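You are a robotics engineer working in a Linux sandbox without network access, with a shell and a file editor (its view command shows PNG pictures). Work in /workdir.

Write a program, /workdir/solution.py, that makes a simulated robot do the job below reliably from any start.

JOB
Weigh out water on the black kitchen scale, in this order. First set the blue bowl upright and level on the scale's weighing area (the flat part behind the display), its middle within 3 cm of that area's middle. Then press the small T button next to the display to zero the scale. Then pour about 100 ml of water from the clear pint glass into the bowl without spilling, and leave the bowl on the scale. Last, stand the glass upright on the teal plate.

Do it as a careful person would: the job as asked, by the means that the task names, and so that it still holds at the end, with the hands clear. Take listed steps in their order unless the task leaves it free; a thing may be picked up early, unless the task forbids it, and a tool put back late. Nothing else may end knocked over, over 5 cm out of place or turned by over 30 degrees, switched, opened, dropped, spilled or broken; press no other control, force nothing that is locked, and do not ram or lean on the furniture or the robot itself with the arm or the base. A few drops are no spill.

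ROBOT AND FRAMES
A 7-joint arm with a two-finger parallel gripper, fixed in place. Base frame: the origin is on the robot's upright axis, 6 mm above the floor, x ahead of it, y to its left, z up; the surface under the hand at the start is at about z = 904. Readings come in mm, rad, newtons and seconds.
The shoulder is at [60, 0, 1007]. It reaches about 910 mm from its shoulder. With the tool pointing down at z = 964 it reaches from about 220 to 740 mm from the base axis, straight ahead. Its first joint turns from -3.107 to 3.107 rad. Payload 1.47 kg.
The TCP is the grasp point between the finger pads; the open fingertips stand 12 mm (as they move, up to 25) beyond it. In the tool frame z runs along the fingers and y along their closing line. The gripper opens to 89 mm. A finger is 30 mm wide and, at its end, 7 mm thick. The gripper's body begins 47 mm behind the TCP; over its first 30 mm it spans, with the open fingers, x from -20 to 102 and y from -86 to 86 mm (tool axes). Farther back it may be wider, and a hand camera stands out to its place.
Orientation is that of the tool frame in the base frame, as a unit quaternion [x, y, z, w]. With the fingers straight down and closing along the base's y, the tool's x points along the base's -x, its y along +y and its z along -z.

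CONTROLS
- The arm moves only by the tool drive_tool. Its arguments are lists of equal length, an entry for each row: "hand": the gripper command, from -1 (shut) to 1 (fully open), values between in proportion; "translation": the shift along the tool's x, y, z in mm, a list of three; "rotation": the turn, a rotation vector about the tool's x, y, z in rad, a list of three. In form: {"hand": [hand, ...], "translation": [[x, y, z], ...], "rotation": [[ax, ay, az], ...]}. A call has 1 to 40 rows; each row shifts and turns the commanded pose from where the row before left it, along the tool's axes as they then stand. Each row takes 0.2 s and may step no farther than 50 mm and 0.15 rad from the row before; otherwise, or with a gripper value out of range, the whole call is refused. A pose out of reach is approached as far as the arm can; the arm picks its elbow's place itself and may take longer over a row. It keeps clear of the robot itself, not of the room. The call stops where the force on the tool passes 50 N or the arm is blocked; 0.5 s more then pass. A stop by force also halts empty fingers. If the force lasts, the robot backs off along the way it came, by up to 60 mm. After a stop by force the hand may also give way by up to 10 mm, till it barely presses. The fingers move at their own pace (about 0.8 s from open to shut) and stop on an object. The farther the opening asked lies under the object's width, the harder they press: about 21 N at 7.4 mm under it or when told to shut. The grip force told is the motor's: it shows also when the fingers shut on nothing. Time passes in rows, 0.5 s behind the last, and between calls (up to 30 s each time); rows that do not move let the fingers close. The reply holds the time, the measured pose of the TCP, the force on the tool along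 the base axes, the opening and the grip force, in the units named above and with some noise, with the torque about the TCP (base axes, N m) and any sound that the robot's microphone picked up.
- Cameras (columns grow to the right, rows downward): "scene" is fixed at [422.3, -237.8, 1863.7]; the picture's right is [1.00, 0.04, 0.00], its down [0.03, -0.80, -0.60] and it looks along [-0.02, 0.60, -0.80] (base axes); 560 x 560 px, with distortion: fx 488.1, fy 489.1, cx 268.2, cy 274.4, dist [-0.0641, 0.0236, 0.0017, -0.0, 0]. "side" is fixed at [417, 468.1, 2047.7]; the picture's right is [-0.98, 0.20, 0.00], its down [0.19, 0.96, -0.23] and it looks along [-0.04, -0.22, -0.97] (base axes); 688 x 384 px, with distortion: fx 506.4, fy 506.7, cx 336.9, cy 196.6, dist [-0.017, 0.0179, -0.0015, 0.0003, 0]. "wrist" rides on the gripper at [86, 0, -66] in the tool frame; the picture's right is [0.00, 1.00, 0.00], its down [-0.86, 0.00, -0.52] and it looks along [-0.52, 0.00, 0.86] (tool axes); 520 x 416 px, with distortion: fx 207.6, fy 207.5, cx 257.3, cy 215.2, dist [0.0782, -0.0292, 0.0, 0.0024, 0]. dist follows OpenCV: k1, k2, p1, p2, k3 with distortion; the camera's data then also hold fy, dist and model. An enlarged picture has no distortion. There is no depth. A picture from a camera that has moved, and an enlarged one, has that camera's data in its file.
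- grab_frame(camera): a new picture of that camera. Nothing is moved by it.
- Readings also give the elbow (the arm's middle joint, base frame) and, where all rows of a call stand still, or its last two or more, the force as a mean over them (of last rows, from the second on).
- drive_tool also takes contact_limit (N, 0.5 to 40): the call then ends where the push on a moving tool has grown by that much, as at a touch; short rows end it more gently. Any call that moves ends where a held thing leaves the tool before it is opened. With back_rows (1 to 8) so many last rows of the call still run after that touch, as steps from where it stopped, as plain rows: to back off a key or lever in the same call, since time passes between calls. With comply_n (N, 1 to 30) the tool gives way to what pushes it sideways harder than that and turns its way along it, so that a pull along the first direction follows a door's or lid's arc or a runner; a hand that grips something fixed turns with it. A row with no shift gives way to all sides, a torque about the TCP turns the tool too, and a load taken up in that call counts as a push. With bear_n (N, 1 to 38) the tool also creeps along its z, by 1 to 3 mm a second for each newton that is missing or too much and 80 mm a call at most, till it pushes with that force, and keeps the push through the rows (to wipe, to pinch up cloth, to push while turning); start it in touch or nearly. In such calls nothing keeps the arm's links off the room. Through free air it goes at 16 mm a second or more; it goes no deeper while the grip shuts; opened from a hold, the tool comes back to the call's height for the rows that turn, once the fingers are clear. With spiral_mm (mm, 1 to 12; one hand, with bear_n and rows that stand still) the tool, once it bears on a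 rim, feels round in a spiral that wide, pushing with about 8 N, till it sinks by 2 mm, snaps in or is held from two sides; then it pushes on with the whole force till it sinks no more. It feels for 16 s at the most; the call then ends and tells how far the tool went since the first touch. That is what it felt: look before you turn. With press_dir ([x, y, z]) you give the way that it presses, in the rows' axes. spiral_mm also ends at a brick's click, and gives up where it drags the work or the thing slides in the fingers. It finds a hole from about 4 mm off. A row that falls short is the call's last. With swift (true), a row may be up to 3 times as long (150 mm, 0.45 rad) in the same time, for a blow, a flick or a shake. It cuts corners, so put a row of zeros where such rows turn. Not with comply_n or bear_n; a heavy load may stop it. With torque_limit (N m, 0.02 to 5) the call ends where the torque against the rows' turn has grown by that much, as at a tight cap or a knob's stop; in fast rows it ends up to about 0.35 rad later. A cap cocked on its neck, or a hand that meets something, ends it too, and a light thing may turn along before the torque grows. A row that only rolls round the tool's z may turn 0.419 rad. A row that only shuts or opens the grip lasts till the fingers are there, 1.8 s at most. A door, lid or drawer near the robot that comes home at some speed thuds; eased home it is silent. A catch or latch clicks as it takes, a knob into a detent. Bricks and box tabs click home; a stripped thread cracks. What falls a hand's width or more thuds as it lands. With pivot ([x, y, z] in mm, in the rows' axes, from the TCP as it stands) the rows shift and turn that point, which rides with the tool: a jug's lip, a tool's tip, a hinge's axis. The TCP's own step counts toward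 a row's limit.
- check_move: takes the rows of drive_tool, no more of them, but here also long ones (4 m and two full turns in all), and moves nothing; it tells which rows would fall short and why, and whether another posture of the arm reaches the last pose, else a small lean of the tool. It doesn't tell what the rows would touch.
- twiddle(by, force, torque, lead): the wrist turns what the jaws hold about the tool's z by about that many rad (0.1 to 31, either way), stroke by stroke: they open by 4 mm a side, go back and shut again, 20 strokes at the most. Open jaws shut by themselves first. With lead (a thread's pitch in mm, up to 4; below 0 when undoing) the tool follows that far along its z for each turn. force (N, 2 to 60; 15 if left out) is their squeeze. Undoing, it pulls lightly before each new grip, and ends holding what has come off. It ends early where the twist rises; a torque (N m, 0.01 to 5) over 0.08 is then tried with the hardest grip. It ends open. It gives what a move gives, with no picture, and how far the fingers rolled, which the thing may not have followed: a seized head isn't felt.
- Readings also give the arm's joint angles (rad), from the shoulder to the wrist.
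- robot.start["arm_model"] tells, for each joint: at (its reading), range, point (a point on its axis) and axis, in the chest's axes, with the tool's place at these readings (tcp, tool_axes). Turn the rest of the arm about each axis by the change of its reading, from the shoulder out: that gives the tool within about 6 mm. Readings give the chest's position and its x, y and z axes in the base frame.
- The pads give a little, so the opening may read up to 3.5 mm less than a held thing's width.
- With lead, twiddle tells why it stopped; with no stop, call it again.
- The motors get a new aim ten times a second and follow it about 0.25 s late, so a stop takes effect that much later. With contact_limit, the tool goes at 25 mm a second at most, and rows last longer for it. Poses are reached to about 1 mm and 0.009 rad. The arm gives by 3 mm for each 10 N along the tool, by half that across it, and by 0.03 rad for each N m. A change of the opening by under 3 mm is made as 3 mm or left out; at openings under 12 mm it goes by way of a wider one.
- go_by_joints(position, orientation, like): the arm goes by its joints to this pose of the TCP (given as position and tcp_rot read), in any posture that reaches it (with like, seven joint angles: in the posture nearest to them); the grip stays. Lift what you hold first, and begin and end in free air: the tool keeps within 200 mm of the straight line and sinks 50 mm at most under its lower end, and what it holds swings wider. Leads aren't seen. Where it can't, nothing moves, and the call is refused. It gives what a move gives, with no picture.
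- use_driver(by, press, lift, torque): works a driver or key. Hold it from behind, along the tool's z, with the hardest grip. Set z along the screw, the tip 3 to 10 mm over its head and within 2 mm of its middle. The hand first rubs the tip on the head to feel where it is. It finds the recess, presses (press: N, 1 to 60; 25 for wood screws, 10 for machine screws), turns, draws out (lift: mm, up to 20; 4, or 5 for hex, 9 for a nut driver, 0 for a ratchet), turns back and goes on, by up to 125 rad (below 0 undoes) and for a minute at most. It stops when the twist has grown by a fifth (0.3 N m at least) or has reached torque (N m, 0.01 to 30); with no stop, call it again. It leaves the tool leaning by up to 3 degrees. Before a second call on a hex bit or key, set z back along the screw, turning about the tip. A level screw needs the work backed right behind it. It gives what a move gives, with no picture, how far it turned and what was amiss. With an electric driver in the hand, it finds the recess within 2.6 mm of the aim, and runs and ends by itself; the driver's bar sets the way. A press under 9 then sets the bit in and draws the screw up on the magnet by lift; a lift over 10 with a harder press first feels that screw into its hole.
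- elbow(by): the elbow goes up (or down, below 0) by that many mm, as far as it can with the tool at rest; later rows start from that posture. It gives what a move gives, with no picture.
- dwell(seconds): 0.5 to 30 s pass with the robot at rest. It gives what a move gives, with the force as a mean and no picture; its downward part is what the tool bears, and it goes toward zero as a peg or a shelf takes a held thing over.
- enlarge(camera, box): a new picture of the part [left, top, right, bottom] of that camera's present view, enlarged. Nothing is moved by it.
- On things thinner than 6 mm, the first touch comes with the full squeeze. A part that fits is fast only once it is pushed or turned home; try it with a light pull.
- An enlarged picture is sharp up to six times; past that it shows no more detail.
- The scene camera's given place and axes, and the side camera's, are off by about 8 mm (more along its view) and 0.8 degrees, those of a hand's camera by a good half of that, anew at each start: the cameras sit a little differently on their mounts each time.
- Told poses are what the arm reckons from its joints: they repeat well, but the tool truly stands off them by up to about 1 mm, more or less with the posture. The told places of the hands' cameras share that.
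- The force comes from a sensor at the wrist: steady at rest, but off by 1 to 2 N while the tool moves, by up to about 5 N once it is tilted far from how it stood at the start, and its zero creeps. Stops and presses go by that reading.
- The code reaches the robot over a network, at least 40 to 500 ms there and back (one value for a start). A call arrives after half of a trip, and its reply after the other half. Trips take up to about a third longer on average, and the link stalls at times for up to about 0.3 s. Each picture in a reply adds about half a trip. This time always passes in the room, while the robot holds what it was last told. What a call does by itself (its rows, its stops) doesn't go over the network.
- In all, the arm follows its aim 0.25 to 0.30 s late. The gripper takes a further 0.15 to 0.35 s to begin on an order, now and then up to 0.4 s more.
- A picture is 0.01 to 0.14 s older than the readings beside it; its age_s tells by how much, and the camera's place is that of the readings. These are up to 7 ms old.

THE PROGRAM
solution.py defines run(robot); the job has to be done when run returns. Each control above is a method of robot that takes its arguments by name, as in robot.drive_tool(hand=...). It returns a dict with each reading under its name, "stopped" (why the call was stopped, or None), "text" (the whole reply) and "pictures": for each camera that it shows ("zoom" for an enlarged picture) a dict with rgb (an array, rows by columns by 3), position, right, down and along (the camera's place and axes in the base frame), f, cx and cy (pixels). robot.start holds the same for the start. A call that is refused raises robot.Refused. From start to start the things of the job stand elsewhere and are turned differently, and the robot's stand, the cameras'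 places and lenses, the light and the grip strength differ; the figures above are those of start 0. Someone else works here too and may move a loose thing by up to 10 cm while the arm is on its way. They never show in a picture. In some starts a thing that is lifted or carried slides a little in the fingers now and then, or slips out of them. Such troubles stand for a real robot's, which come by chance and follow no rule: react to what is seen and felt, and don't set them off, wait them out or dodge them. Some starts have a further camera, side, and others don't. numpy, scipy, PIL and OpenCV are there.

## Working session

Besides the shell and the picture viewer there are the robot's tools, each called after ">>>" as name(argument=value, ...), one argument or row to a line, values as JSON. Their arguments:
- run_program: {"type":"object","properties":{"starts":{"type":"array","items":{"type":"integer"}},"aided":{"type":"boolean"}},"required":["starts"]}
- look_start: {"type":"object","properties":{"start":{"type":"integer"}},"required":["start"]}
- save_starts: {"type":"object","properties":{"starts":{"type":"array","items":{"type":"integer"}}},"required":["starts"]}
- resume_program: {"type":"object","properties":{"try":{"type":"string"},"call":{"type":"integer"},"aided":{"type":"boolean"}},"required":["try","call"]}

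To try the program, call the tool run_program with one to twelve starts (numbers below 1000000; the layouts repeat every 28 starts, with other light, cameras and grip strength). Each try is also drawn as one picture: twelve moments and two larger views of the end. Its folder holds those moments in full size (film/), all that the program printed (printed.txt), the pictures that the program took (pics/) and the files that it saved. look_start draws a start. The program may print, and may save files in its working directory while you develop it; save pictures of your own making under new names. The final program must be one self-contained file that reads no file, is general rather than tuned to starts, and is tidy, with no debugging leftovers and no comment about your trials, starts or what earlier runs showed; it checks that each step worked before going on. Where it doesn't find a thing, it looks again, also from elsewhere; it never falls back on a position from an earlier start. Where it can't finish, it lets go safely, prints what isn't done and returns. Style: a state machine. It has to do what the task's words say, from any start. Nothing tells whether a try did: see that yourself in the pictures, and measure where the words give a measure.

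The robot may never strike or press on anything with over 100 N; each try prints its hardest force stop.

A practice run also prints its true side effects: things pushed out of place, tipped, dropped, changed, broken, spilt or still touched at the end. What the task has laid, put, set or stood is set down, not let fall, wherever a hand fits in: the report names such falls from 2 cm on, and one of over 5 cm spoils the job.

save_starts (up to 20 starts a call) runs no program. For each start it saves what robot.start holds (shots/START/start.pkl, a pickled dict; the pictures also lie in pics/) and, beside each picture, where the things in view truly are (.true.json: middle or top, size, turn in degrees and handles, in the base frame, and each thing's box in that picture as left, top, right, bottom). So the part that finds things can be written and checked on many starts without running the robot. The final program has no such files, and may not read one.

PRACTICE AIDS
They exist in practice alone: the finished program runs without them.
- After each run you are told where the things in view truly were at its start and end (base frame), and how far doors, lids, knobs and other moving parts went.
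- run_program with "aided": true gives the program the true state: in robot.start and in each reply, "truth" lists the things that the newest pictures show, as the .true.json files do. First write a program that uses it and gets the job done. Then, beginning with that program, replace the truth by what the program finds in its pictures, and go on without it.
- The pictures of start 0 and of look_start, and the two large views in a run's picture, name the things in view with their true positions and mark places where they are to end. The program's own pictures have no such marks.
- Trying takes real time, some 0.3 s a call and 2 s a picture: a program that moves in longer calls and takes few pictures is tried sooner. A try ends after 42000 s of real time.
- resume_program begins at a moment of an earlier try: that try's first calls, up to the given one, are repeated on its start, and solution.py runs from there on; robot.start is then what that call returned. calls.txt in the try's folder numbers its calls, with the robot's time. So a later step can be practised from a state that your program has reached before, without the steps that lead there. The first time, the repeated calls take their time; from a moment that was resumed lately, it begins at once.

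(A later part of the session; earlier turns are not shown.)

```bash
cd /workdir && ls && wc -l src/*.py && cat src/a_head.py src/h_job.py
```

```text
dev
pics
runs
shots
solution.py
src
start0
  164 src/a_head.py
   97 src/b_scale.py
   47 src/b_zread.py
   67 src/c_round.py
  114 src/d_glass.py
   42 src/e_water.py
  174 src/f_arm.py
   78 src/g_eyes.py
  580 src/h_job.py
 1363 total
"""Weigh out water: bowl onto the scale, tare, pour 100 ml, glass onto the plate.

Lengths are in mm, angles in rad, masses in g.  A pose is a pair (position, axes)
in the base frame; the place of a round thing is the middle of its foot.
"""
import collections
import copy
import itertools

import cv2
import numpy as np
from scipy import ndimage
from scipy.optimize import brentq, least_squares, minimize
from scipy.spatial.transform import Rotation

UP = np.array([0.0, 0.0, 1.0])
DEG = np.pi / 180
ROUGH_COUNTER_Z = 908.0

# Outlines of the round things: (height over the foot, radius).
BOWL = np.array([[0, 40], [22, 62], [45, 71], [70, 79.5]], float)
PLATE = np.array([[0, 55], [16, 94.5], [19, 94.5]], float)
GLASS = np.array([[0, 29.7], [148.5, 42.7]], float)
GLASS_INSIDE = np.array([[12, 28.5], [148.5, 40.3]], float)
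BOWL_WALL_LEAN = 20 * DEG
PLATE_FLOOR = 6.0

# The scale's top, from the middle of the weighing area: x to the right, y to the back.
SCALE_HEIGHT = 18.0
SCALE_MIDDLE = np.array([0.0, -18.0, 0.0])
SCALE_HALF = np.array([85.0, 110.0])
DISPLAY = np.array([0.0, -104.0, 0.0])
DISPLAY_HALF = np.array([30.0, 12.0])
BUTTON = np.array([55.0, -104.0, 3.0])
LOGO = np.array([0.0, 69.0, 0.0])


class Trouble(Exception):
    """A step did not work; the text says what was seen or felt."""


# ---------------------------------------------------------------- geometry

def unit(v):
    return v / np.linalg.norm(v, axis=-1, keepdims=True)


def heading(angle):
    """The level unit vector (or vectors) at this angle from the base's x."""
    return np.stack([np.cos(angle), np.sin(angle), np.zeros_like(angle, float)], -1)


def turn(vector):
    return Rotation.from_rotvec(vector).as_matrix()


def turn_between(a, b):
    """The rotation vector, along the axes a, that takes the axes a to b."""
    return Rotation.from_matrix(a.T @ b).as_rotvec()


def axes_from(z, x):
    x = unit(x - z * (x @ z))
    return np.column_stack([x, np.cross(z, x), z])


def apart(a, b):
    """The level distance between two points."""
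    return np.linalg.norm((a - b)[..., :2], axis=-1)


def radius_at(outline, height):
    return np.interp(height, outline[:, 0], outline[:, 1])


def grid(xs, ys):
    x, y = np.meshgrid(xs, ys)
    return np.stack([x, y, np.zeros_like(x)], -1).astype(float)


class Scale:
    """The place of the scale: the middle of its weighing area, and its turn."""

    def __init__(self, pan, yaw):
        self.pan, self.yaw, self.axes = np.array(pan, float), yaw, turn(UP * yaw)

    @classmethod
    def from_display(cls, middle, yaw):
        return cls(middle - turn(UP * yaw) @ DISPLAY, yaw)

    def at(self, points):
        return self.pan + points @ self.axes.T


class Picture:
    """A picture with its camera; `mount` shifts and turns the camera along its own axes."""

    def __init__(self, data, mount=None):
        self.rgb = np.ascontiguousarray(data["rgb"], np.uint8)
        self.told = np.asarray(data["position"]), np.column_stack([data["right"], data["down"], data["along"]])
        self.position, self.axes = self.told if mount is None else self.on_mount(mount)
        self.focal = np.array([data["f"], data.get("fy", data["f"])])
        self.centre = np.array([data["cx"], data["cy"]])
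        self.dist = np.array(data.get("dist", np.zeros(5)), float)
        self.size = np.array(self.rgb.shape[1::-1])
        self.grey = self.rgb.mean(axis=2, dtype=np.float32)

    def on_mount(self, mount):
        position, axes = self.told
        return position + axes @ mount[:3], axes @ turn(mount[3:])

    def remounted(self, mount):
        other = copy.copy(self)
        other.position, other.axes = self.on_mount(mount)
        return other

    def project(self, points):
        """Pixels of points; those far out of view land far outside the picture."""
        v = (points - self.position) @ self.axes
        depth = np.maximum(v[..., 2], 1e-3)
        x, y = v[..., 0] / depth, v[..., 1] / depth
        k1, k2, p1, p2, k3 = self.dist
        rr = x * x + y * y
        near = rr < 1.2 * np.sum((np.maximum(self.centre, self.size - self.centre) / self.focal) ** 2)
        gain = 1 + rr * (k1 + rr * (k2 + rr * k3))
        bent = np.stack([x * gain + 2 * p1 * x * y + p2 * (rr + 2 * x * x),
                         y * gain + p1 * (rr + 2 * y * y) + 2 * p2 * x * y], -1)
        return np.where(near[..., None], bent * self.focal + self.centre, -1e4)

    def rays(self, pixels):
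        flat = (np.asarray(pixels, float).reshape(-1, 1, 2) - self.centre) / self.focal
        flat = cv2.undistortPoints(flat, np.eye(3), self.dist).reshape(-1, 2)
        return unit(np.column_stack([flat, np.ones(len(flat))]) @ self.axes.T)

    def on_level(self, pixels, z):
        """Where the rays of these pixels come down to the height z."""
        rays = self.rays(pixels)
        return self.position + rays * (z - self.position[2]) / np.minimum(rays[:, 2:], -1e-3)

    def holds(self, pixels, margin=2):
        return np.all((pixels >= margin) & (pixels <= self.size - 1 - margin), axis=-1)

    def pixel_size(self, point):
        return np.linalg.norm(point - self.position) / self.focal[0]

    def grey_at(self, points):
        return sample(self.grey, self.project(points))


def sample(image, pixels):
    return ndimage.map_coordinates(image, [pixels[..., 1], pixels[..., 0]], order=1, mode="nearest")


def likeness(a, b):
    """Normalised correlation of two arrays."""
    a, b = a - a.mean(), b - b.mean()
    return float(np.sum(a * b) / (np.linalg.norm(a) * np.linalg.norm(b) + 1e-9))


def within_reach(points):
    distance = np.linalg.norm(points[..., :2], axis=-1)
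    return (distance > 200) & (distance < 1080) & (points[..., 0] > -250)


# ---------------------------------------------------------------- poses of the hand

Grip = collections.namedtuple("Grip", "height pitch short")     # of the TCP: over the glass's foot, before its axis
LEVEL_GRIP = Grip(70.0, 0.0, 0.0)           # to pour with
STEEP_GRIP = Grip(85.0, 20 * DEG, 8.0)      # to reach over the bowl with
BOWL_OPENING = 36.0
LIP_SHORT = 10.0                # the lip stays this far short of the bowl's middle
POUR_RATE = 8 * DEG             # per second, while the water runs
POUR_HOLD = 1.6                 # seconds at the last tilt
POUR_LAG = 2.8 * DEG            # the water stands this much over the lip when the hold ends


def leaning(bearing, lean, camera_side):
    """Tool axes that point down, and by `lean` toward `bearing`; the camera toward `camera_side`."""
    upright = axes_from(-UP, heading(camera_side))
    return turn(heading(bearing - np.pi / 2) * lean) @ upright


def level(bearing):
    """Tool axes that point level toward `bearing`, the camera on top."""
    return axes_from(heading(bearing), UP)


def bearing_of(pose):
    return np.arctan2(pose[1][1, 2], pose[1][0, 2])


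def glass_grip(foot, bearing, grip):
    """The pose that points toward `bearing` and holds the glass upright on this foot."""
    return foot + UP * grip.height - heading(bearing) * grip.short, level(bearing) @ turn([0, -grip.pitch, 0])


def bowl_grip(foot, bearing):
    """The pose that pinches the bowl's wall, on the side that faces away from `bearing`."""
    axes = leaning(bearing, BOWL_WALL_LEAN, bearing + np.pi / 2)
    top, radius = BOWL[-1]
    return foot + UP * top - heading(bearing) * (radius - 2) + 18 * axes[:, 2], axes


def button_press(button, axes):
    """The pose in which the lowest edge of the shut fingertips touches the button."""
    lowest = np.append(-np.tanh(axes[2, :2] / 0.08) * [11, 3], SHUT_TIP)
    return button - axes @ lowest, axes


def pouring_pose(bowl, bearing, grip_height, tilt):
    """The lowest clear pose that holds the glass at this tilt with its lip over the bowl."""
    axes = level(bearing) @ turn(UP * tilt)
    lip = bowl + UP * (BOWL[-1, 0] + 15) - level(bearing)[:, 1] * LIP_SHORT
    pose = lip - axes @ [GLASS[1, 0] - grip_height, GLASS[1, 1], 0], axes
    balls = np.vstack([hand_balls(pose, 2 * radius_at(GLASS, grip_height + 15)), glass_balls(pose, grip_height)])
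    margin, lift = np.interp(tilt, [15 * DEG, 50 * DEG], [35, 10]), 0.0
    while (lack := margin - gap_to_round(balls, bowl - UP * lift, BOWL)) > 0.2:
        lift += lack
    return shifted(pose, UP * lift)


def pouring_tilts(first, onset, last):
    """The tilt in each row of one pour: up to where water runs, evenly on, a hold, and briskly back."""
    tilts = [first]
    while tilts[-1] < last:
        rate = np.interp(tilts[-1], [onset - 8 * DEG, onset - 2 * DEG], [20 * DEG, POUR_RATE])
        tilts.append(tilts[-1] + rate * ROW_TIME)
    forth = np.interp(tilts[1:], [first, tilts[-1]], [first, last])
    return [*forth, *[last] * round(POUR_HOLD / ROW_TIME), *np.arange(last - 4 * DEG, first - 6 * DEG, -6 * DEG)]


# ---------------------------------------------------------------- knowing the way about

FREE_AIR = 250.0                # over the counter, the TCP is clear of everything
ENOUGH_ROOM = 25.0
OUTLINES = {"bowl": BOWL, "glass": GLASS, "plate": PLATE}
VIEWS = {"scale": (0, 240, 15), "bowl": (60, 210, 15), "plate": (0, 300, 30), "glass": (70, 240, 45)}


class Workplace:
    """What stands where on the counter, how to look for it, and how to get about among it."""

    def __init__(self, robot):
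        self.arm, self.eyes = Arm(robot), Eyes(robot)
        self.linkage, self.posture = self.arm.linkage, FROM_ABOVE
        self.counter, self.scale = ROUGH_COUNTER_Z, None
        self.places = {}
        self.held = None

    def room(self, balls, ignore=()):
        """The least room between the balls and the things on the counter."""
        gaps = [gap_to_scale(balls, self.scale) if name == "scale" else gap_to_round(balls, place, OUTLINES[name])
                for name, place in self.places.items() if name not in (*ignore, self.held)]
        return min(gaps, default=np.inf)

    def choose(self, options, posture, opening, ignore=(), least=3.0):
        """Of options (cost, poses), the poses within reach that leave most room at least cost."""
        rooms = [min(self.room(hand_balls(pose, opening), ignore) for pose in poses) for _, poses in options]
        merits = [min(room, ENOUGH_ROOM) - cost for room, (cost, _) in zip(rooms, options)]
        best, best_merit = None, -np.inf
        for index in np.argsort(merits)[::-1]:
            (cost, poses), room = options[index], min(rooms[index], ENOUGH_ROOM)
            if merits[index] <= best_merit:
                break
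            for pose in poses:
                angles = self.linkage.solve(pose, posture) if room >= least else None
                room = -np.inf if angles is None else min(room, self.room(self.linkage.balls(angles)))
            if room >= least and room - cost > best_merit:
                best, best_merit = poses, room - cost
        if best is None:
            raise Trouble("there is no clear way for the hand")
        return best

    def in_free_air(self, pose, posture):
        """A pose in free air over this one, and its joint angles."""
        raised = raised_to(pose, self.counter + FREE_AIR)
        for inward in (0, 40, 80, 120, -40):
            over = shifted(raised, -inward * heading(self.linkage.bearing(pose[0])))
            angles = self.linkage.solve(over, posture)
            if angles is not None:
                return over, angles
        return raised, None

    def rise(self):
        if self.arm.pose[0][2] < self.counter + FREE_AIR - 15:
            self.arm.move(self.in_free_air(self.arm.pose, self.posture)[0])

    def travel_over(self, pose, posture):
        """Takes the empty hand through free air to over a pose."""
        over, angles = self.in_free_air(pose, posture)
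        if angles is None:
            raise Trouble("the place is out of reach")
        self.rise()
        self.arm.swing(over, angles)
        self.posture = posture

    def face(self, point, distance, lean, aside=0, camera_side=90):
        """Points the empty hand at a point from free air (angles in degrees)."""
        bearing = self.linkage.bearing(point)
        options = []
        for more, turned, farther in itertools.product(range(-20, 31, 10), range(-60, 61, 30), (0, 40, 90)):
            axes = leaning(bearing + (aside + turned) * DEG, (lean + more) * DEG, bearing + (camera_side + turned) * DEG)
            pose = backed((point, axes), distance + farther)
            if pose[0][2] > self.counter + FREE_AIR - 15:
                options.append((abs(more) + abs(turned) / 4 + farther / 10, [pose]))
        self.travel_over(self.choose(options, FROM_ABOVE, FULL_OPENING)[0], FROM_ABOVE)

    def on_scale(self, foot):
        return np.all(np.abs((foot - self.scale.at(SCALE_MIDDLE)) @ self.scale.axes)[:2] < SCALE_HALF)

    def note_scale(self, scale):
        self.scale, self.places["scale"] = scale, scale.at(DISPLAY / 2)

    def spot(self, name, picture):
        """Notes where a thing stands in this picture; tells whether it was seen."""
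        if name == "scale":
            scale = find_scale(picture, self.counter + SCALE_HEIGHT)
            if not scale or (self.held and np.cos(scale.yaw - self.scale.yaw) < 0.5):
                return False
            self.note_scale(scale)
            return True
        if name == "glass":
            foot, score = find_glass(picture, self.places[name])
        elif name == "plate":
            foot, score = find_plate(picture, self.counter)
        else:
            foot, score = find_bowl(picture, self.counter + SCALE_HEIGHT)
            if foot is None or not self.on_scale(foot):
                foot, score = find_bowl(picture, self.counter)
        if score > 0.38:
            self.places[name] = foot
        return score > 0.38

    def spot_roughly(self, name, pictures):
        """As `spot`, but anywhere in several pictures."""
        if name != "glass":
            return any(self.spot(name, picture) for picture in pictures)
        foot = guess_glass(pictures, self.counter)
        if foot is not None:
            self.places[name] = foot
        return foot is not None

    def look_closely(self, name):
        """Looks with the wrist camera where a thing is thought to be; tells whether it was seen."""
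        height, distance, lean = VIEWS[name]
        for aside in (15, 60, -30):
            self.face(self.places[name] + UP * height, distance, lean, aside, aside + 80)
            if self.spot(name, self.eyes.take("wrist")):
                return True
        return False

    def locate(self, name):
        """Finds a thing with the empty hand: where it was, or else by a look round the counter."""
        if name in self.places and self.look_closely(name):
            return
< truncated lines 374-450 >
        """Shuts the fingers on a thing and lifts it."""
        self.arm.set_opening(0)
        self.held, self.picked_at, self.first_opening = name, self.arm.pose, self.arm.opening
        self.check_hold()
        self.way_out = None
        self.arm.move(raised_to(self.arm.pose, self.arm.pose[0][2] + lift), speed=60)
        self.check_hold()

    def is_holding(self):
        low, high = {"bowl": (1.5, 20), "glass": (60, 86)}[self.held]
        return low < self.arm.opening < high

    def check_hold(self):
        if not self.is_holding():
            raise Trouble(f"the {self.held} is not between the fingers")

    def measure_slide(self):
        """Finds how far the glass has slid down in the fingers; tells whether it is seen to hang straight."""
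        self.check_hold()
        self.slid = (self.arm.opening - self.first_opening) / WIDENING
        if self.grip is not LEVEL_GRIP:
            return False
        height = height_of_grip(self.eyes.take("wrist"), self.arm.pose, self.grip.height + self.slid)
        if height is not None:
            self.slid = height - self.grip.height
        return height is not None

    def set_down(self, down):
        """Lowers the held thing to about this pose till it bears, lets go and backs off."""
        if not self.arm.move(shifted(down, -15 * UP), speed=12, touch=3):
            raise Trouble(f"the {self.held} did not come to rest")
        self.let_go()

    def let_go(self):
        self.arm.set_opening(BOWL_OPENING if self.held == "bowl" else FULL_OPENING)
        self.held, self.way_out = None, self.way_out or backed(self.arm.pose, 100)
        self.back_off()

    def back_off(self):
        way_out, self.way_out = self.way_out, None
        if way_out:
            self.arm.move(way_out, speed=80)

    def holding_glass(self, place, bearing, height):
        """The pose that holds the glass's foot this high over the counter."""
        return glass_grip(np.append(place[:2], self.counter + height + self.slid), bearing, self.grip)

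    def carry(self, goal):
        """Takes the glass upright to a pose, round the robot's own axis."""
        ends = np.array([self.arm.pose[0], goal[0]]) - self.linkage.shoulder
        way = self.arm.line(goal, 110, 0.45)
        for i, pose in enumerate(way):
            share = np.linalg.norm(pose[0] - self.arm.pose[0]) / (np.linalg.norm(ends[1] - ends[0]) + 1e-6)
            outward = np.interp(share, [0, 1], apart(ends, 0)) - apart(pose[0], self.linkage.shoulder)
            way[i] = shifted(pose, outward * heading(self.linkage.bearing(pose[0])))
        self.arm.follow(way)
        self.check_hold()

    # ---- states

    def calibrate(self):
        """Finds the scale, and from several views of it how the cameras sit."""
        self.locate("scale")
        wholes, views, fixed_views = [], [], {}
        for aside, lean, camera_side in ((0, 25, 0), (-90, 25, 50), (0, 10, 100), (90, 25, 150)):
            self.face(self.places["scale"], 250, lean, aside, camera_side)
            wholes.append(self.eyes.take("wrist"))
            self.spot("scale", wholes[-1])
            points = self.scale.at(np.vstack([DISPLAY_CORNERS, BUTTON, LOGO]))
            views.append(view_of_marks(self.eyes.close_up("wrist", points, 35, wholes[-1]), self.scale))
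            for camera in self.eyes.fixed:
                if not fixed_views.get(camera):
                    fixed_views[camera] = view_of_marks(self.eyes.close_up(camera, points, 55), self.scale)
        self.note_scale(self.eyes.fit_wrist([view for view in views if view], self.scale))
        self.counter = self.scale.pan[2] - SCALE_HEIGHT
        for camera, view in fixed_views.items():
            if view:
                self.eyes.fit_fixed(camera, view, self.scale)
        pictures = self.eyes.take_all() + [whole.remounted(self.eyes.mounts["wrist"]) for whole in wholes[:-1]]
        for name in OUTLINES:
            self.spot_roughly(name, pictures)
        return self.pick_bowl

    def pick_bowl(self):
        self.locate("bowl")
        foot = self.places["bowl"]
        grips = [(abs(a) / 8, bowl_grip(foot, self.linkage.bearing(foot) + a * DEG)) for a in range(-75, 76, 15)]
        hover, _, grip = self.choose([(cost, [backed(g, 100), backed(g, 50), g]) for cost, g in grips],
                                     FROM_ABOVE, BOWL_OPENING, ignore=["bowl"])
        self.arm.set_opening(BOWL_OPENING, wait=False)
        self.arm.move(hover)
        if not self.close_in("bowl", grip, (70, 45)):
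            raise Trouble("the bowl has been moved")
        self.take_up("bowl", self.scale.pan[2] + 22 - foot[2])
        return self.place_bowl

    def place_bowl(self):
        pan = self.scale.pan
        grips = [(abs(a) / 8, bowl_grip(pan, self.linkage.bearing(pan) + a * DEG)) for a in range(-75, 61, 15)]
        _, over, down, *_ = self.choose(
            [(cost, [*between(self.arm.pose, shifted(g, UP * 22), [0.5, 1]), g, backed(g, 50), backed(g, 100)])
             for cost, g in grips], FROM_ABOVE, BOWL_OPENING)
        self.arm.move(over, speed=80, rate=0.4)
        self.check_hold()
        if self.has_moved("scale", 15, self.eyes.trusted()):
            return self.place_bowl
        self.set_down(down)
        return self.check_bowl

    def check_bowl(self):
        """Sees whether the bowl stands in the middle of the scale, and goes on from there."""
        self.locate("glass")
        self.locate("scale")
        grams = self.reading(self.eyes.trusted())
        if not self.spot("bowl", self.eyes.take("wrist")) or apart(self.places["bowl"], self.scale.pan) > 15:
            self.done -= {"bowl"} if self.last_tilt else {"bowl", "tare"}
            return self.pick_bowl
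        self.done.add("bowl")
        if not self.last_tilt and ("tare" not in self.done or grams not in (0, 1)):
            return self.tare
        if self.last_tilt and grams is not None:
            self.note_poured(grams)
        return self.pick_glass

    def tare(self):
        button = self.scale.at(BUTTON)
        bearing, options = self.linkage.bearing(button), []
        leans = [(0, 0), *itertools.product((8, 16, 24), range(0, 360, 30))]
        for (lean, toward), camera_side in itertools.product(leans, range(-60, 151, 15)):
            press = button_press(button, leaning(bearing + toward * DEG, lean * DEG, bearing + camera_side * DEG))
            options.append((lean / 4 + 25 * abs(press[1][2, 0]) + abs(camera_side - 90) / 40,
                            [backed(press, b) for b in (150, 100, 70, 50, 30, 12, 0)]))
        hover, *_, near, press = self.choose(options, FROM_ABOVE, 0, ignore=["scale"])
        for force in (6, 14, 25, 38):
            self.travel_over(hover, FROM_ABOVE)
            self.arm.set_opening(0)
            self.arm.move(hover)
            self.way_out = hover
            if self.arm.move(near, speed=25, touch=3):
                raise Trouble("the hand met something on the way to the button")
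            self.arm.move(shifted(press, -UP * (6 + 0.35 * force)), speed=8, touch=force)
            self.back_off()
            grams = self.reading(self.eyes.trusted()) if self.look_closely("scale") else None
            if grams in (0, 1):
                self.done.add("tare")
                return self.pick_glass
            if grams is None or apart(self.scale.at(BUTTON), button) > 5:
                break
        raise Trouble("the display does not show zero")

    def pick_glass(self):
        self.locate("plate")
        self.locate("glass")
        foot = self.places["glass"]
        grips = [(abs(a - 50) / 10, glass_grip(foot, self.linkage.bearing(foot) + a * DEG, self.grip))
                 for a in range(10, 136, 5)]
        ready, _, grip, _ = self.choose(
            [(cost, [backed(g, 110), backed(g, 55), g, shifted(g, UP * CARRY_HEIGHT)]) for cost, g in grips],
            FROM_THE_SIDE, FULL_OPENING, ignore=["glass"])
        self.travel_over(ready, FROM_THE_SIDE)
        self.arm.set_opening(FULL_OPENING)
        for height in (115, 60, 0):
            if self.has_moved("glass", 12, ["wrist"]):
                raise Trouble("the glass has been moved")
            self.arm.move(shifted(ready, UP * height), speed=100)
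        self.water = self.water or self.measure_water()
        if not self.close_in("glass", grip, (85, 60)):
            raise Trouble("the glass has been moved")
        self.slid = 0.0
        self.take_up("glass", CARRY_HEIGHT)
        return self.place_glass if self.poured > WANTED - CLOSE_ENOUGH else self.pour

    def measure_water(self):
        foot = self.places["glass"]
        picture = self.eyes.close_up("wrist", on_glass(foot, np.arange(8.0), np.tile(GLASS[:, 0], 4)), 15)
        foot, score = find_glass(picture, foot, 12) if picture else (None, 0)
        water = water_in_glass(picture, foot) if score > 0.38 else None
        if not water:
            raise Trouble("the water line is not seen")
        return water

    def pour(self):
        if not self.measure_slide() or self.slid > 30:
            raise Trouble("the glass has slid too far in the fingers")
        bowl, grip_height = self.places["bowl"], self.grip.height + self.slid
        onset = tilt_that_keeps(self.water - self.poured)
        last = tilt_that_keeps(self.water - WANTED) + (self.last_tilt - onset if self.poured else POUR_LAG)
        first = onset - 22 * DEG
        bearings = [(abs(a - 60) / 5, self.linkage.bearing(bowl) + a * DEG) for a in range(30, 111, 10)]
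        upright, *_ = self.choose([(cost, [pouring_pose(bowl, b, grip_height, t) for t in (0, first, last)])
                                   for cost, b in bearings], FROM_THE_SIDE, self.arm.opening)
        bearing = bearing_of(upright)
        lean_in = [pouring_pose(bowl, bearing, grip_height, t) for t in np.linspace(0, first, 11)]
        pouring = [pouring_pose(bowl, bearing, grip_height, t) for t in pouring_tilts(first, onset, last)]
        self.carry(upright)
        if self.has_moved("bowl", 12, self.eyes.trusted()):
            raise Trouble("the bowl has been moved")
        if not self.measure_slide() or abs(self.grip.height + self.slid - grip_height) > 5:
            return self.pour
        self.arm.follow(lean_in[1:])
        self.check_hold()
        self.last_tilt = last
        self.arm.follow(pouring)
        self.arm.follow(lean_in[-2::-1])
        return self.weigh

    def weigh(self):
        """Reads the display, looking past the held glass."""
        display = self.scale.at(DISPLAY)
        self.measure_slide()
        for liked in (-10, -45, 15):
            options = []
            for side, distance, off_axis in itertools.product(range(-90, 31, 15), (290, 360), (50, 42)):
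                bearing = self.scale.yaw + (side + 180 - off_axis) * DEG
                point = display + distance * heading(self.scale.yaw + side * DEG) + 66 * heading(bearing)
                options.append((abs(side - liked) + distance / 10 - off_axis,
                                [self.holding_glass(point, bearing, CARRY_HEIGHT)]))
            self.carry(self.choose(options, FROM_THE_SIDE, self.arm.opening)[0])
            grams = self.reading(self.eyes.trusted())
            if grams is not None:
                self.note_poured(grams)
                return self.place_glass if self.poured > WANTED - CLOSE_ENOUGH else self.pour
        raise Trouble("the display cannot be read past the glass")

    def note_poured(self, grams):
        print(f"The scale shows {grams} g.")
        self.poured = grams
        if WANTED - CLOSE_ENOUGH < grams < WANTED + 2 * CLOSE_ENOUGH:
            self.done.add("pour")

    def place_glass(self):
        self.measure_slide()
        outward, options = self.linkage.bearing(self.places["plate"]), []
        for a, short in itertools.product(range(5, 111, 5), (0, 18)):
            foot, bearing = self.places["plate"] - short * heading(outward), outward + a * DEG
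            down = self.holding_glass(foot, bearing, PLATE_FLOOR)
            over = self.holding_glass(foot - 30 * heading(outward), bearing, CARRY_HEIGHT)
            options.append((abs(a - 40) / 10 + short, [over, shifted(down, UP * 40), down, backed(down, 100)]))
        try:
            over, _, down, _ = self.choose(options, FROM_THE_SIDE, FULL_OPENING, ignore=["plate"], least=15)
        except Trouble:
            self.put_back()
            self.grip = STEEP_GRIP
            return self.pick_glass
        bearing = bearing_of(down)
        foot = down[0] + heading(bearing) * self.grip.short
        self.carry(over)
        for height in (80, 40):
            self.measure_slide()
            self.carry(self.holding_glass(foot, bearing, height))
            if self.has_moved("plate", 15, self.eyes.trusted()[::-1]):
                self.carry(over)
                return self.place_glass
        self.measure_slide()
        self.set_down(self.holding_glass(foot, bearing, PLATE_FLOOR))
        self.places["glass"] = np.append(foot[:2], self.counter + PLATE_FLOOR)
        return self.check_glass

    def check_glass(self):
        if not self.spot("glass", self.eyes.take("wrist")):
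            self.locate("glass")
        self.locate("plate")
        if apart(self.places["glass"], self.places["plate"]) > 30:
            raise Trouble("the glass does not stand in the middle of the plate")
        self.done.add("glass")
        return None

    def recover(self):
        """Puts back what is held, and frees the hand."""
        if self.held and self.is_holding():
            self.put_back()
        elif self.held:
            self.let_go()
        self.back_off()
        self.rise()
        return self.check_bowl if "wrist" in self.eyes.mounts else self.calibrate

    def put_back(self):
        down = self.picked_at
        if self.held == "bowl":
            self.arm.move(raised_to(self.arm.pose, down[0][2] + 40), speed=60)
            self.arm.move(shifted(down, UP * 40), speed=80, rate=0.4)
        else:
            self.measure_slide()
            self.carry(self.holding_glass(self.arm.pose[0], bearing_of(self.arm.pose), CARRY_HEIGHT))
            for height in (CARRY_HEIGHT, 40):
                self.carry(shifted(down, UP * (height + self.slid)))
                self.measure_slide()
            down = shifted(down, UP * self.slid)
        self.set_down(down)

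    def attempt(self, state):
        try:
            return state()
        except (Trouble, self.arm.robot.Refused) as trouble:
            print(f"Trouble: {trouble}.")
            return self.recover

    def run(self):
        state, visits = self.calibrate, collections.Counter()
        while state and visits[state] < MOST_VISITS:
            visits[state] += 1
            state = self.attempt(state)
        if state:
            self.attempt(self.recover)
        for name, step in STEPS.items():
            if name not in self.done:
                print(f"Not done: {step}.")


def run(robot):
    Job(robot).run()
```

```bash
cd /workdir && cat dev/mk.sh dev/build.sh dev/job_log.py dev/dry.py dev/brief.sh dev/logs.py dev/ed.py; ls dev; cat dev/harness.py
```

```text
cd /workdir; sh dev/build.sh; cat dev/sol.py dev/harness.py "$@" > solution.py; python3 -c "import ast;ast.parse(open('solution.py').read())"
cd /workdir; cat src/[a-z]_*.py > dev/sol.py
class DevJob(Job):
    def __init__(s,r): Job.__init__(s,r); s.robot=r
    def true(s,name):
        if name=='scale':
            t=s.robot.T.get('kitchen scale pan'); return t and Scale(t['top'],t['yaw']*DEG).at(DISPLAY/2)
        t=s.robot.T.get(_NAMES[name]); return t and np.array([*t['centre'][:2],t['foot_top_z'][0]])
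    def tell(s,what,name,seen):
        t=s.true(name); print('.'+what,name,seen,seen and np.round(s.places[name]-(0 if t is None else t),1)); return seen
    def spot(s,name,picture): return s.tell('spot',name,Job.spot(s,name,picture))
    def spot_roughly(s,name,pictures): return s.tell('rough',name,Job.spot_roughly(s,name,pictures))
    def measure_slide(s):
        r=Job.measure_slide(s); print('.grip',r,round(s.slid,1)); return r
    def measure_water(s):
        r=Job.measure_water(s); print('water %.1f'%r); return r
    def reading(s,c):
        r=Job.reading(s,c); print('.reading',r); return r
def pouring_tilts(first,onset,last): return [first]*2
_np=Job.note_poured
Job.note_poured=lambda s,g:_np(s,g+100)
# brief.sh run [from to]
sed -E 's/^ *([0-9]+) +[0-9]+s +([a-z_:]+) +([a-z_><]+) +t=([0-9.]+) p=(\[[^]]*\]) w=([0-9.]+).* q=\[[^]]*\]/\1 \3 t\4 \5 w\6/; s/^ *([0-9]+) +[0-9]+s +(grab_frame|enlarge):([a-z]+).*/\1:\3/; s/STOP stopped in row ([0-9]+): the force on the tool changed by as much[^[]*/TOUCH /; s/ +/ /g' /workdir/runs/$1/log.txt | awk -v a=${2:-0} -v b=${3:-9999} '{if($1~/^[0-9]/)n=$1+0; if(n>=a&&n<=b){ if($1~/^[0-9]+$/) printf "\n%s",$0; else printf " %s",$0}} END{print ""}'
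import pickle,cv2,numpy as np,glob
from sol import *
def loadlog(run):
    return pickle.load(open(f'/workdir/runs/{run}/log.pkl','rb'))
def pic(e,cam=None):
    c=cam or list(e['d']['pictures'])[0]
    p=dict(e['d']['pictures'][c]); p['rgb']=cv2.imdecode(p['rgb'],1)
    return Picture(p,e['mounts'].get(e['kw'].get('camera',c)))
def foot(e,name='pint glass'):
    t=e['T'][name]; return np.array([*t['centre'][:2],t['foot_top_z'][0]],float)
def draw(P,curves,k=1,col=(255,0,0)):
    im=cv2.resize(P.rgb,None,fx=k,fy=k,interpolation=cv2.INTER_CUBIC)
    for c in curves:
        for q in P.project(np.asarray(c).reshape(-1,3)):
            cv2.circle(im,tuple(np.round(((q+0.5)*k-0.5)*16).astype(int).tolist()),16,col,-1,cv2.LINE_AA,4)
    return im[...,::-1].copy()
def glass_curves(P,f):
    front,flank=glass_flanks(f,P.position); a=np.linspace(0,6.283,40)
    return [on_glass(f,a,[148]),on_glass(f,a,[0]),on_glass(f,a,[12],GLASS_INSIDE)]+[on_glass(f,front+s*flank,np.linspace(0,148,15)) for s in(-1,1)]
class F:
    def __init__(s,p): s.p='/workdir/src/'+p; s.s=open(s.p).read()
    def rep(s,a,b):
        assert s.s.count(a)==1,(s.s.count(a),a); s.s=s.s.replace(a,b); open(s.p,'w').write(s.s)
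    def cut(s,a,b,new):
        i=s.s.index(a); j=s.s.index(b,i); s.s=s.s[:i]+new+s.s[j:]; open(s.p,'w').write(s.s)
brief.sh
build.sh
common.py
dry.py
ed.py
harness.py
job_log.py
job_truth.py
last.sh
logs.py
mk.sh
mock.py
mont.py
sol.py
t4.sh
t_disp.py
t_gclose.py
t_glass.py
t_glyph.py
t_hand.py
t_level.py
t_reach.py
t_start.py
x1.py
x2.py
x3.py
x4.py
xbase.py


# ================= development harness
import pickle as _pk, sys as _sys, time as _time
class _Proxy:
    def __init__(s,r):
        s._r=r; s.start=r.start; s.Refused=r.Refused; s.log=[]; s.T={}; s.t0=_time.time(); s.last={}
        s.out=open('log.txt','w'); s._add('start',{},r.start,'')
    def _add(s,name,kw,d,where):
        for t in d.get('truth') or []: s.T[t['name']]=t
        rec={k:v for k,v in d.items() if k not in('pictures','truth')}
        rec['pictures']={c:{**p,'rgb':cv2.imencode('.png',np.ascontiguousarray(p['rgb']))[1]} for c,p in d.get('pictures',{}).items()}
        s.log.append(dict(name=name,kw=kw,d=rec,where=where,T=dict(s.T),fresh=[t['name'] for t in d.get('truth') or []],mounts=dict(s.job.eyes.mounts) if 'job' in s.__dict__ else {}))
        line='%3d %4.0fs %-12s %-30s'%(len(s.log)-1,_time.time()-s.t0,name+':'+kw.get('camera',''),where)
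        if 'position' in d: line+=' t=%.1f p=%s w=%s/%s F=%s q=%s'%(d['time_s'],np.round(d['position']).astype(int).tolist(),d['gripper_width'],d['grasp_force'],d.get('mean force',d['wrist_force']),np.round(d['joint angles'],1).tolist())
        if d.get('heard'): line+=' HEARD %s'%d['heard']
        if d.get('stopped'): line+=' STOP '+d['stopped'][:110]
        for n,t in s.T.items():
            if 'centre' in t and 'button' not in n:
                v=(*t['centre'],t.get('tilt',0))
                if n in s.last and np.abs(np.subtract(v,s.last[n])).max()>1.5: line+=' [%s %s tilt %s]'%(n.split()[-1],[int(x) for x in t['centre']],t.get('tilt'))
                if n not in s.last or np.abs(np.subtract(v,s.last[n])).max()>1.5: s.last[n]=v
        s.say(line)
    def say(s,line): s.out.write(line+'\n'); s.out.flush()
    def __getattr__(s,name):
        def call(**kw):
            f=_sys._getframe(1); w=[]
            while f:
                if isinstance(f.f_locals.get('self'),Job) and f.f_code.co_name not in('run','attempt') and w[-1:]!=[f.f_code.co_name]: w.append(f.f_code.co_name)
                f=f.f_back
            if 'HOOK' in globals(): HOOK(s,name,kw,w[::-1])
            try: d=getattr(s._r,name)(**kw)
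            except s.Refused as e: s.say('REFUSED %s %s'%(name,e)); raise
            s._add(name,kw,d,'>'.join(w[::-1])); return d
        return call
_NAMES={'bowl':'prep bowl','glass':'pint glass','plate':'side plate'}
_print=print
def run(robot):
    global print
    P=_Proxy(robot)
    def print(*a):
        P.say('    # '+' '.join(map(str,a)))
        if not str(a[0]).startswith('.'): _print(*a)
    job=P.job=(DevJob if 'DevJob' in globals() else Job)(P)
    try: job.run()
    finally:
        _pk.dump(P.log,open('log.pkl','wb')); _print('real %.0f s'%(_time.time()-P.t0))
```

```bash
cd /workdir && sed -n 205,290p src/h_job.py; cat src/c_round.py src/e_water.py src/d_glass.py
```

```text
            return True
        self.places[name], self.scale = before, scale
        return False

    def reading(self, cameras):
        """The grams on the display once two pictures agree, or None."""
        values = []
        for camera in cameras:
            for _ in range(3):
                picture = self.eyes.close_up(camera, self.scale.at(np.vstack([DISPLAY_CORNERS, BUTTON])), 45)
                found = measure_scale(picture, self.scale.pan[2]) if picture else None
                grams = read_display(picture, found[1]) if found else None
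                if grams is None:
                    break
                if camera == "wrist" and not self.held:
                    self.note_scale(found[0])
                if values and abs(grams - values[-1]) <= 1:
                    return grams
                values.append(grams)
        return None


# ---------------------------------------------------------------- the job

WANTED = 100.0
CLOSE_ENOUGH = 9.0
CARRY_HEIGHT = 123.0            # of the glass's foot over the counter, clear of the bowl
WIDENING = 0.15                 # of the fingers' opening, for each mm that the glass slides down
MOST_VISITS = 8                 # to any one state
STEPS = {"bowl": "set the bowl on the scale", "tare": "zero the scale",
         "pour": "pour about 100 ml into the bowl", "glass": "stand the glass on the plate"}


class Job(Workplace):
    """The state machine: each state is a method that returns the next state."""

    def __init__(self, robot):
        super().__init__(robot)
        self.done = set()
        self.way_out = None         # where the hand backs off to when it is low among the things
        self.picked_at = None       # the pose in which the held thing was gripped
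        self.first_opening = None
        self.grip, self.slid = LEVEL_GRIP, 0.0
        self.water = None           # ml in the glass before the first pour
        self.poured, self.last_tilt = 0, None

    # ---- handling

    def close_in(self, name, grip, stations):
        """Goes to a grip in stages with a look before each; False if the thing has been moved."""
        place = self.places[name]
        self.way_out = self.arm.pose
        for back in (*stations, 0):
            if not self.spot(name, self.eyes.take("wrist")):
                raise Trouble(f"the {name} is no longer before the hand")
            shift = self.places[name] - place
            if np.linalg.norm(shift) > 10:
                self.back_off()
                return False
            if self.arm.move(backed(shifted(grip, shift), back), speed=25, touch=3):
                raise Trouble(f"the fingers met something on the way to the {name}")
        return True

    def take_up(self, name, lift):
        """Shuts the fingers on a thing and lifts it."""
        self.arm.set_opening(0)
        self.held, self.picked_at, self.first_opening = name, self.arm.pose, self.arm.opening
        self.check_hold()
        self.way_out = None
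        self.arm.move(raised_to(self.arm.pose, self.arm.pose[0][2] + lift), speed=60)
        self.check_hold()

    def is_holding(self):
        low, high = {"bowl": (1.5, 20), "glass": (60, 86)}[self.held]
        return low < self.arm.opening < high

    def check_hold(self):
        if not self.is_holding():
            raise Trouble(f"the {self.held} is not between the fingers")

    def measure_slide(self):
        """Finds how far the glass has slid down in the fingers; tells whether it is seen to hang straight."""
        self.check_hold()
        self.slid = (self.arm.opening - self.first_opening) / WIDENING
        if self.grip is not LEVEL_GRIP:
            return False
# ---------------------------------------------------------------- seeing the bowl and the plate

def colour_patches(picture, hues, saturation):
    """Yields the edge pixels of each sizeable patch of a colour (hues in degrees)."""
    smooth = cv2.GaussianBlur(picture.rgb.astype(np.float32), (0, 0), 0.8)
    hue, sat, value = cv2.split(cv2.cvtColor(smooth, cv2.COLOR_RGB2HSV))
    chroma = sat * value * ((hue > hues[0]) & (hue < hues[1]))
    seeds = ndimage.binary_opening((chroma > 16) & (sat > saturation), iterations=2)
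    labels, count = ndimage.label(seeds)
    for label in 1 + np.flatnonzero(np.bincount(labels.ravel(), minlength=count + 1)[1:] > 250):
        patch = labels == label
        patch = ndimage.binary_dilation(patch, iterations=3) & (chroma > 0.45 * np.median(chroma[patch]))
        contours = cv2.findContours(patch.astype(np.uint8), cv2.RETR_EXTERNAL, cv2.CHAIN_APPROX_NONE)[0]
        yield max(contours, key=len).reshape(-1, 2).astype(float)


def outline_gaps(picture, rays, outline, feet):
    """By how many pixels each ray passes outside a round thing that stands at each of `feet`."""
    heights = np.linspace(outline[0, 0], outline[-1, 0], 7)
    drop = np.minimum(rays[:, 2], -1e-3)
    gaps = []
    for height, radius in zip(heights, radius_at(outline, heights)):
        length = (feet[..., None, 2] + height - picture.position[2]) / drop
        off = picture.position[:2] + rays[:, :2] * length[..., None] - feet[..., None, :2]
        distance = np.linalg.norm(off, axis=-1) + 1e-6
        slope = np.sum(off * rays[:, :2], axis=-1) / distance / drop
        gaps.append((distance - radius) / np.hypot(1, slope) / np.abs(length) * picture.focal[0])
    return np.min(gaps, axis=0) + 0.5


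def find_round(picture, outline, hues, saturation, z):
    """(foot, share of its outline that is seen) of a coloured round thing on the level z."""
    best = (None, 0.0)
    top, radius = outline[-1]
    for edge in colour_patches(picture, hues, saturation):
        edge = edge[picture.holds(edge)]
        if len(edge) < 40:
            continue
        edge = edge[::max(1, len(edge) // 150)]
        flat = picture.on_level(edge, z + top)
        foot = np.median(flat, axis=0) - UP * top
        if not within_reach(foot):
            continue
        rays = picture.rays(edge)
        size = picture.pixel_size(foot)
        for span, step in ((90, 9), (9, 2)):
            feet = foot + grid(*[np.arange(-span, span + 1, step)] * 2).reshape(-1, 3)
            gaps = outline_gaps(picture, rays, outline, feet) / max(1.5, step / size)
            foot = feet[np.argmin(np.sum(np.clip(gaps, -1, 1.3) ** 2, axis=1))]
        fit = least_squares(lambda xy: outline_gaps(picture, rays, outline, np.append(xy, z)),
                            foot[:2], loss="cauchy", f_scale=0.7)
        foot, slack = np.append(fit.x, z), max(1.5, 2.5 / size)
        seen = unit(edge[np.abs(fit.fun) < slack] - picture.project(foot + UP * top * 0.7))
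        share = len(set(np.floor(np.arctan2(seen[:, 1], seen[:, 0]) / (10 * DEG)) % 36)) / 36
        if np.mean(fit.fun > 4 * slack) < 0.2 and share > best[1]:
            best = (foot, share)
    return best


def find_bowl(picture, z):
    return find_round(picture, BOWL, (205, 250), 0.35, z)


def find_plate(picture, z):
    return find_round(picture, PLATE, (160, 202), 0.2, z)


# ---------------------------------------------------------------- the water

SLICE = 0.1
SLICE_HEIGHTS = np.arange(GLASS_INSIDE[0, 0] + SLICE / 2, GLASS_INSIDE[1, 0], SLICE)
SLICE_RADII = radius_at(GLASS_INSIDE, SLICE_HEIGHTS)
RIM_UNDERSIDE = 147.0


def water_in_glass(picture, foot):
    """The ml in a glass that is seen from its side, or None if no water line shows."""
    front, _ = glass_flanks(foot, picture.position)
    heights, angles = np.arange(0, 160, 0.1), np.linspace(-1.1, 1.1, 120)
    wall = picture.grey_at(on_glass(foot, front + angles, heights[:, None], GLASS_INSIDE))
    rise = 5 * ndimage.gaussian_filter1d(np.log(wall + 20), 5, axis=0, order=1)

    def lowest_edge(slopes, low, high):
        strength = np.median(slopes, axis=1) * ((heights > low) & (heights < high))
        clear = (strength > 0.03) & (strength == ndimage.maximum_filter1d(strength, 15))
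        return heights[clear][0] if clear.any() else None

    floor = GLASS_INSIDE[0, 0]
    bottom, line = lowest_edge(rise, floor - 4, floor + 4), lowest_edge(-rise, 20, 135)
    rim = lowest_edge(rise[:, np.abs(angles) > 0.6], RIM_UNDERSIDE - 4, RIM_UNDERSIDE + 5) or RIM_UNDERSIDE
    if bottom is None or line is None:
        return None
    height = np.interp(line, [bottom, rim], [floor, RIM_UNDERSIDE])
    return np.sum(np.pi * SLICE_RADII[SLICE_HEIGHTS < height] ** 2) * SLICE / 1000


def water_kept(tilt):
    """The ml that the glass holds at this tilt when it is full to its lip."""
    top, lip = GLASS_INSIDE[1]
    dry = np.clip((lip - (top - SLICE_HEIGHTS) / np.tan(tilt)) / SLICE_RADII, -1, 1)
    return np.sum(SLICE_RADII ** 2 * (np.arccos(dry) - dry * np.sqrt(1 - dry ** 2))) * SLICE / 1000


def tilt_that_keeps(volume):
    low, high = 10 * DEG, 88 * DEG
    volume = np.clip(volume, water_kept(high) + 1, water_kept(low) - 1)
    return brentq(lambda tilt: water_kept(tilt) - volume, low, high)


# ---------------------------------------------------------------- seeing the glass

HALF_RING = np.linspace(-1.35, 1.35, 12)


class Edges:
    """The brightness slopes of a picture at one blur, to be read along drawn curves."""

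    def __init__(self, picture, blur):
        self.picture = picture
        light = np.log(picture.grey + 20)
        self.slopes = [ndimage.gaussian_filter(light, blur, order=o) * blur for o in ((0, 1), (1, 0))]

    def along(self, curve, signed=False):
        """How well edges follow a curve (..., n, 3), from about 0 to 1.

        With `signed`, only edges count that are brighter on the curve's left.
        """
        pixels = self.picture.project(curve)
        way = unit(np.gradient(pixels, axis=-2) + 1e-9)
        gx, gy = (sample(s, pixels) for s in self.slopes)
        across, lengthwise = gx * way[..., 1] - gy * way[..., 0], gx * way[..., 0] + gy * way[..., 1]
        fit = ((across if signed else np.abs(across)) - np.abs(lengthwise)) / (np.hypot(gx, gy) + 0.03)
        return np.mean(np.maximum(fit, -0.2) * self.picture.holds(pixels), axis=-1)


def on_glass(feet, angles, heights, outline=GLASS):
    """Points on the wall of glasses that stand at `feet`."""
    heights = np.asarray(heights, float)
    ring = heading(angles) * radius_at(outline, heights)[..., None]
    return feet[..., None, :] + ring + heights[..., None] * UP


def glass_flanks(feet, eye):
    """The angle of the wall's side that faces the eye, and from there to its two flanks."""
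    to_eye = eye - feet
    widening = (GLASS[1, 1] - GLASS[0, 1]) / GLASS[1, 0]
    cosine = (GLASS[0, 1] + widening * to_eye[..., 2]) / (apart(eye, feet) + 1e-6)
    return np.arctan2(to_eye[..., 1], to_eye[..., 0])[..., None], np.arccos(np.clip(cosine, 0, 1))[..., None]


def glass_looks(picture, feet):
    """From -1 to 1: how far there is pale, colourless water at each of `feet`."""
    front, _ = glass_flanks(feet, picture.position)
    water = picture.project(feet[..., None, :] + 15 * heading(np.arange(7.0)) + UP * 35)
    wall = picture.grey_at(on_glass(feet, front + np.linspace(0.8, 2 * np.pi - 0.8, 11), [110]))
    counter = picture.grey_at(feet[..., None, :] + 45 * heading(front + np.linspace(-1, 1, 7)))
    colour = np.array([np.median(sample(picture.rgb[..., c], water), axis=-1) for c in range(3)]) + 10
    dark = np.minimum(np.percentile(wall, 20, axis=-1), np.median(counter, axis=-1)) + 10
    tint = np.log(colour.max(axis=0) / colour.min(axis=0))
    return np.clip(np.minimum(np.log(colour.mean(axis=0) / dark) / 0.3, (0.5 - tint) / 0.15), -1, 1)


def glass_score(edges, feet):
    """How well the water's body, the flanks over it and the rim fit a glass at each of `feet`."""
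    front, flank = glass_flanks(feet, edges.picture.position)
    score = 0.2 * edges.along(on_glass(feet, front + HALF_RING, GLASS_INSIDE[:1, 0], GLASS_INSIDE), signed=True)
    for side, half in ((-1, 0), (1, np.pi)):
        wet, dry = np.linspace(14, 55, 7)[::side], np.linspace(85, 142, 7)
        score += 0.14 * edges.along(on_glass(feet, front + side * flank, wet, GLASS_INSIDE), signed=True)
        score += 0.14 * edges.along(on_glass(feet, front + side * flank, dry))
        score += 0.12 * edges.along(on_glass(feet, front + half + HALF_RING, GLASS[1:, 0]))
    return score + 0.12 * (glass_looks(edges.picture, feet) - 1)


def guess_glass(pictures, z):
    """The place on the level z where these pictures together show a glass best, or None."""
    feet = grid(np.arange(-250, 1050, 6), np.arange(-1050, 1050, 6)) + UP * z
    votes = np.zeros(feet.shape[:2])
    for picture in pictures:
        shown = within_reach(feet) & picture.holds(picture.project(feet + UP * 70))
        if shown.any():
            scores = np.zeros_like(votes)
            scores[shown] = glass_score(Edges(picture, 1.0), feet[shown])
            votes += np.clip(ndimage.maximum_filter(scores, 5) - 0.15, 0, 0.3)
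    return feet.reshape(-1, 3)[np.argmax(votes)] if votes.max() > 0.15 else None


def find_glass(picture, near, span=120):
    """(foot, score) of the glass that stands about `near`, on the same level."""
    feet = near + grid(*[np.arange(-span, span + 1, 3)] * 2).reshape(-1, 3)
    feet = feet[picture.holds(picture.project(feet + UP * 70)) & (apart(feet, picture.position) > 70)]
    if not len(feet):
        return None, 0.0
    coarse, fine = (Edges(picture, max(0.8, blur / picture.pixel_size(near))) for blur in (2.2, 1.3))
    scores = glass_score(coarse, feet)
    best = (None, 0.0)
    for _ in range(5):
        foot = feet[np.argmax(scores)]
        scores[apart(feet, foot) < 15] -= 1
        about = foot + grid(*[np.arange(-4, 4.1, 0.5)] * 2).reshape(-1, 3)
        local = glass_score(fine, about)
        if local.max() > best[1]:
            best = (about[np.argmax(local)], float(local.max()))
    return best


def height_of_grip(picture, tool, about):
    """How far over its foot the glass is held, by its rim and flanks; None if it hangs askew."""
    upright = axes_from(np.eye(3)[0], -np.eye(3)[2])        # in the tool's frame; x faces the camera
    origin, heights = np.zeros(3), np.linspace(100, 145, 24)
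    curves = [on_glass(origin, np.full(24, side * 48 * DEG), heights) for side in (-1, 1)]
    curves += [on_glass(origin, middle + np.linspace(-half, half, 24), GLASS[1:, 0], outline)
               for middle, half, outline in ((0, 0.8, GLASS), (0, 0.8, GLASS_INSIDE), (np.pi, 2.2, GLASS))]
    curves = np.array(curves) @ upright.T
    feet = np.array(list(itertools.product(np.arange(-15, 16, 1.5) - about, (-3, 0, 3), np.arange(-7.5, 14, 1.5))))
    for blur in (3.0, 1.3):
        points = tool[0] + (feet[:, None, None] + curves) @ tool[1].T
        scores = Edges(picture, blur).along(points).mean(axis=1)
        foot = feet[np.argmax(scores)]
        feet = foot + list(itertools.product(np.arange(-2, 2.1, 0.4), repeat=3))
    return -foot[0] if scores.max() > 0.25 else None
```

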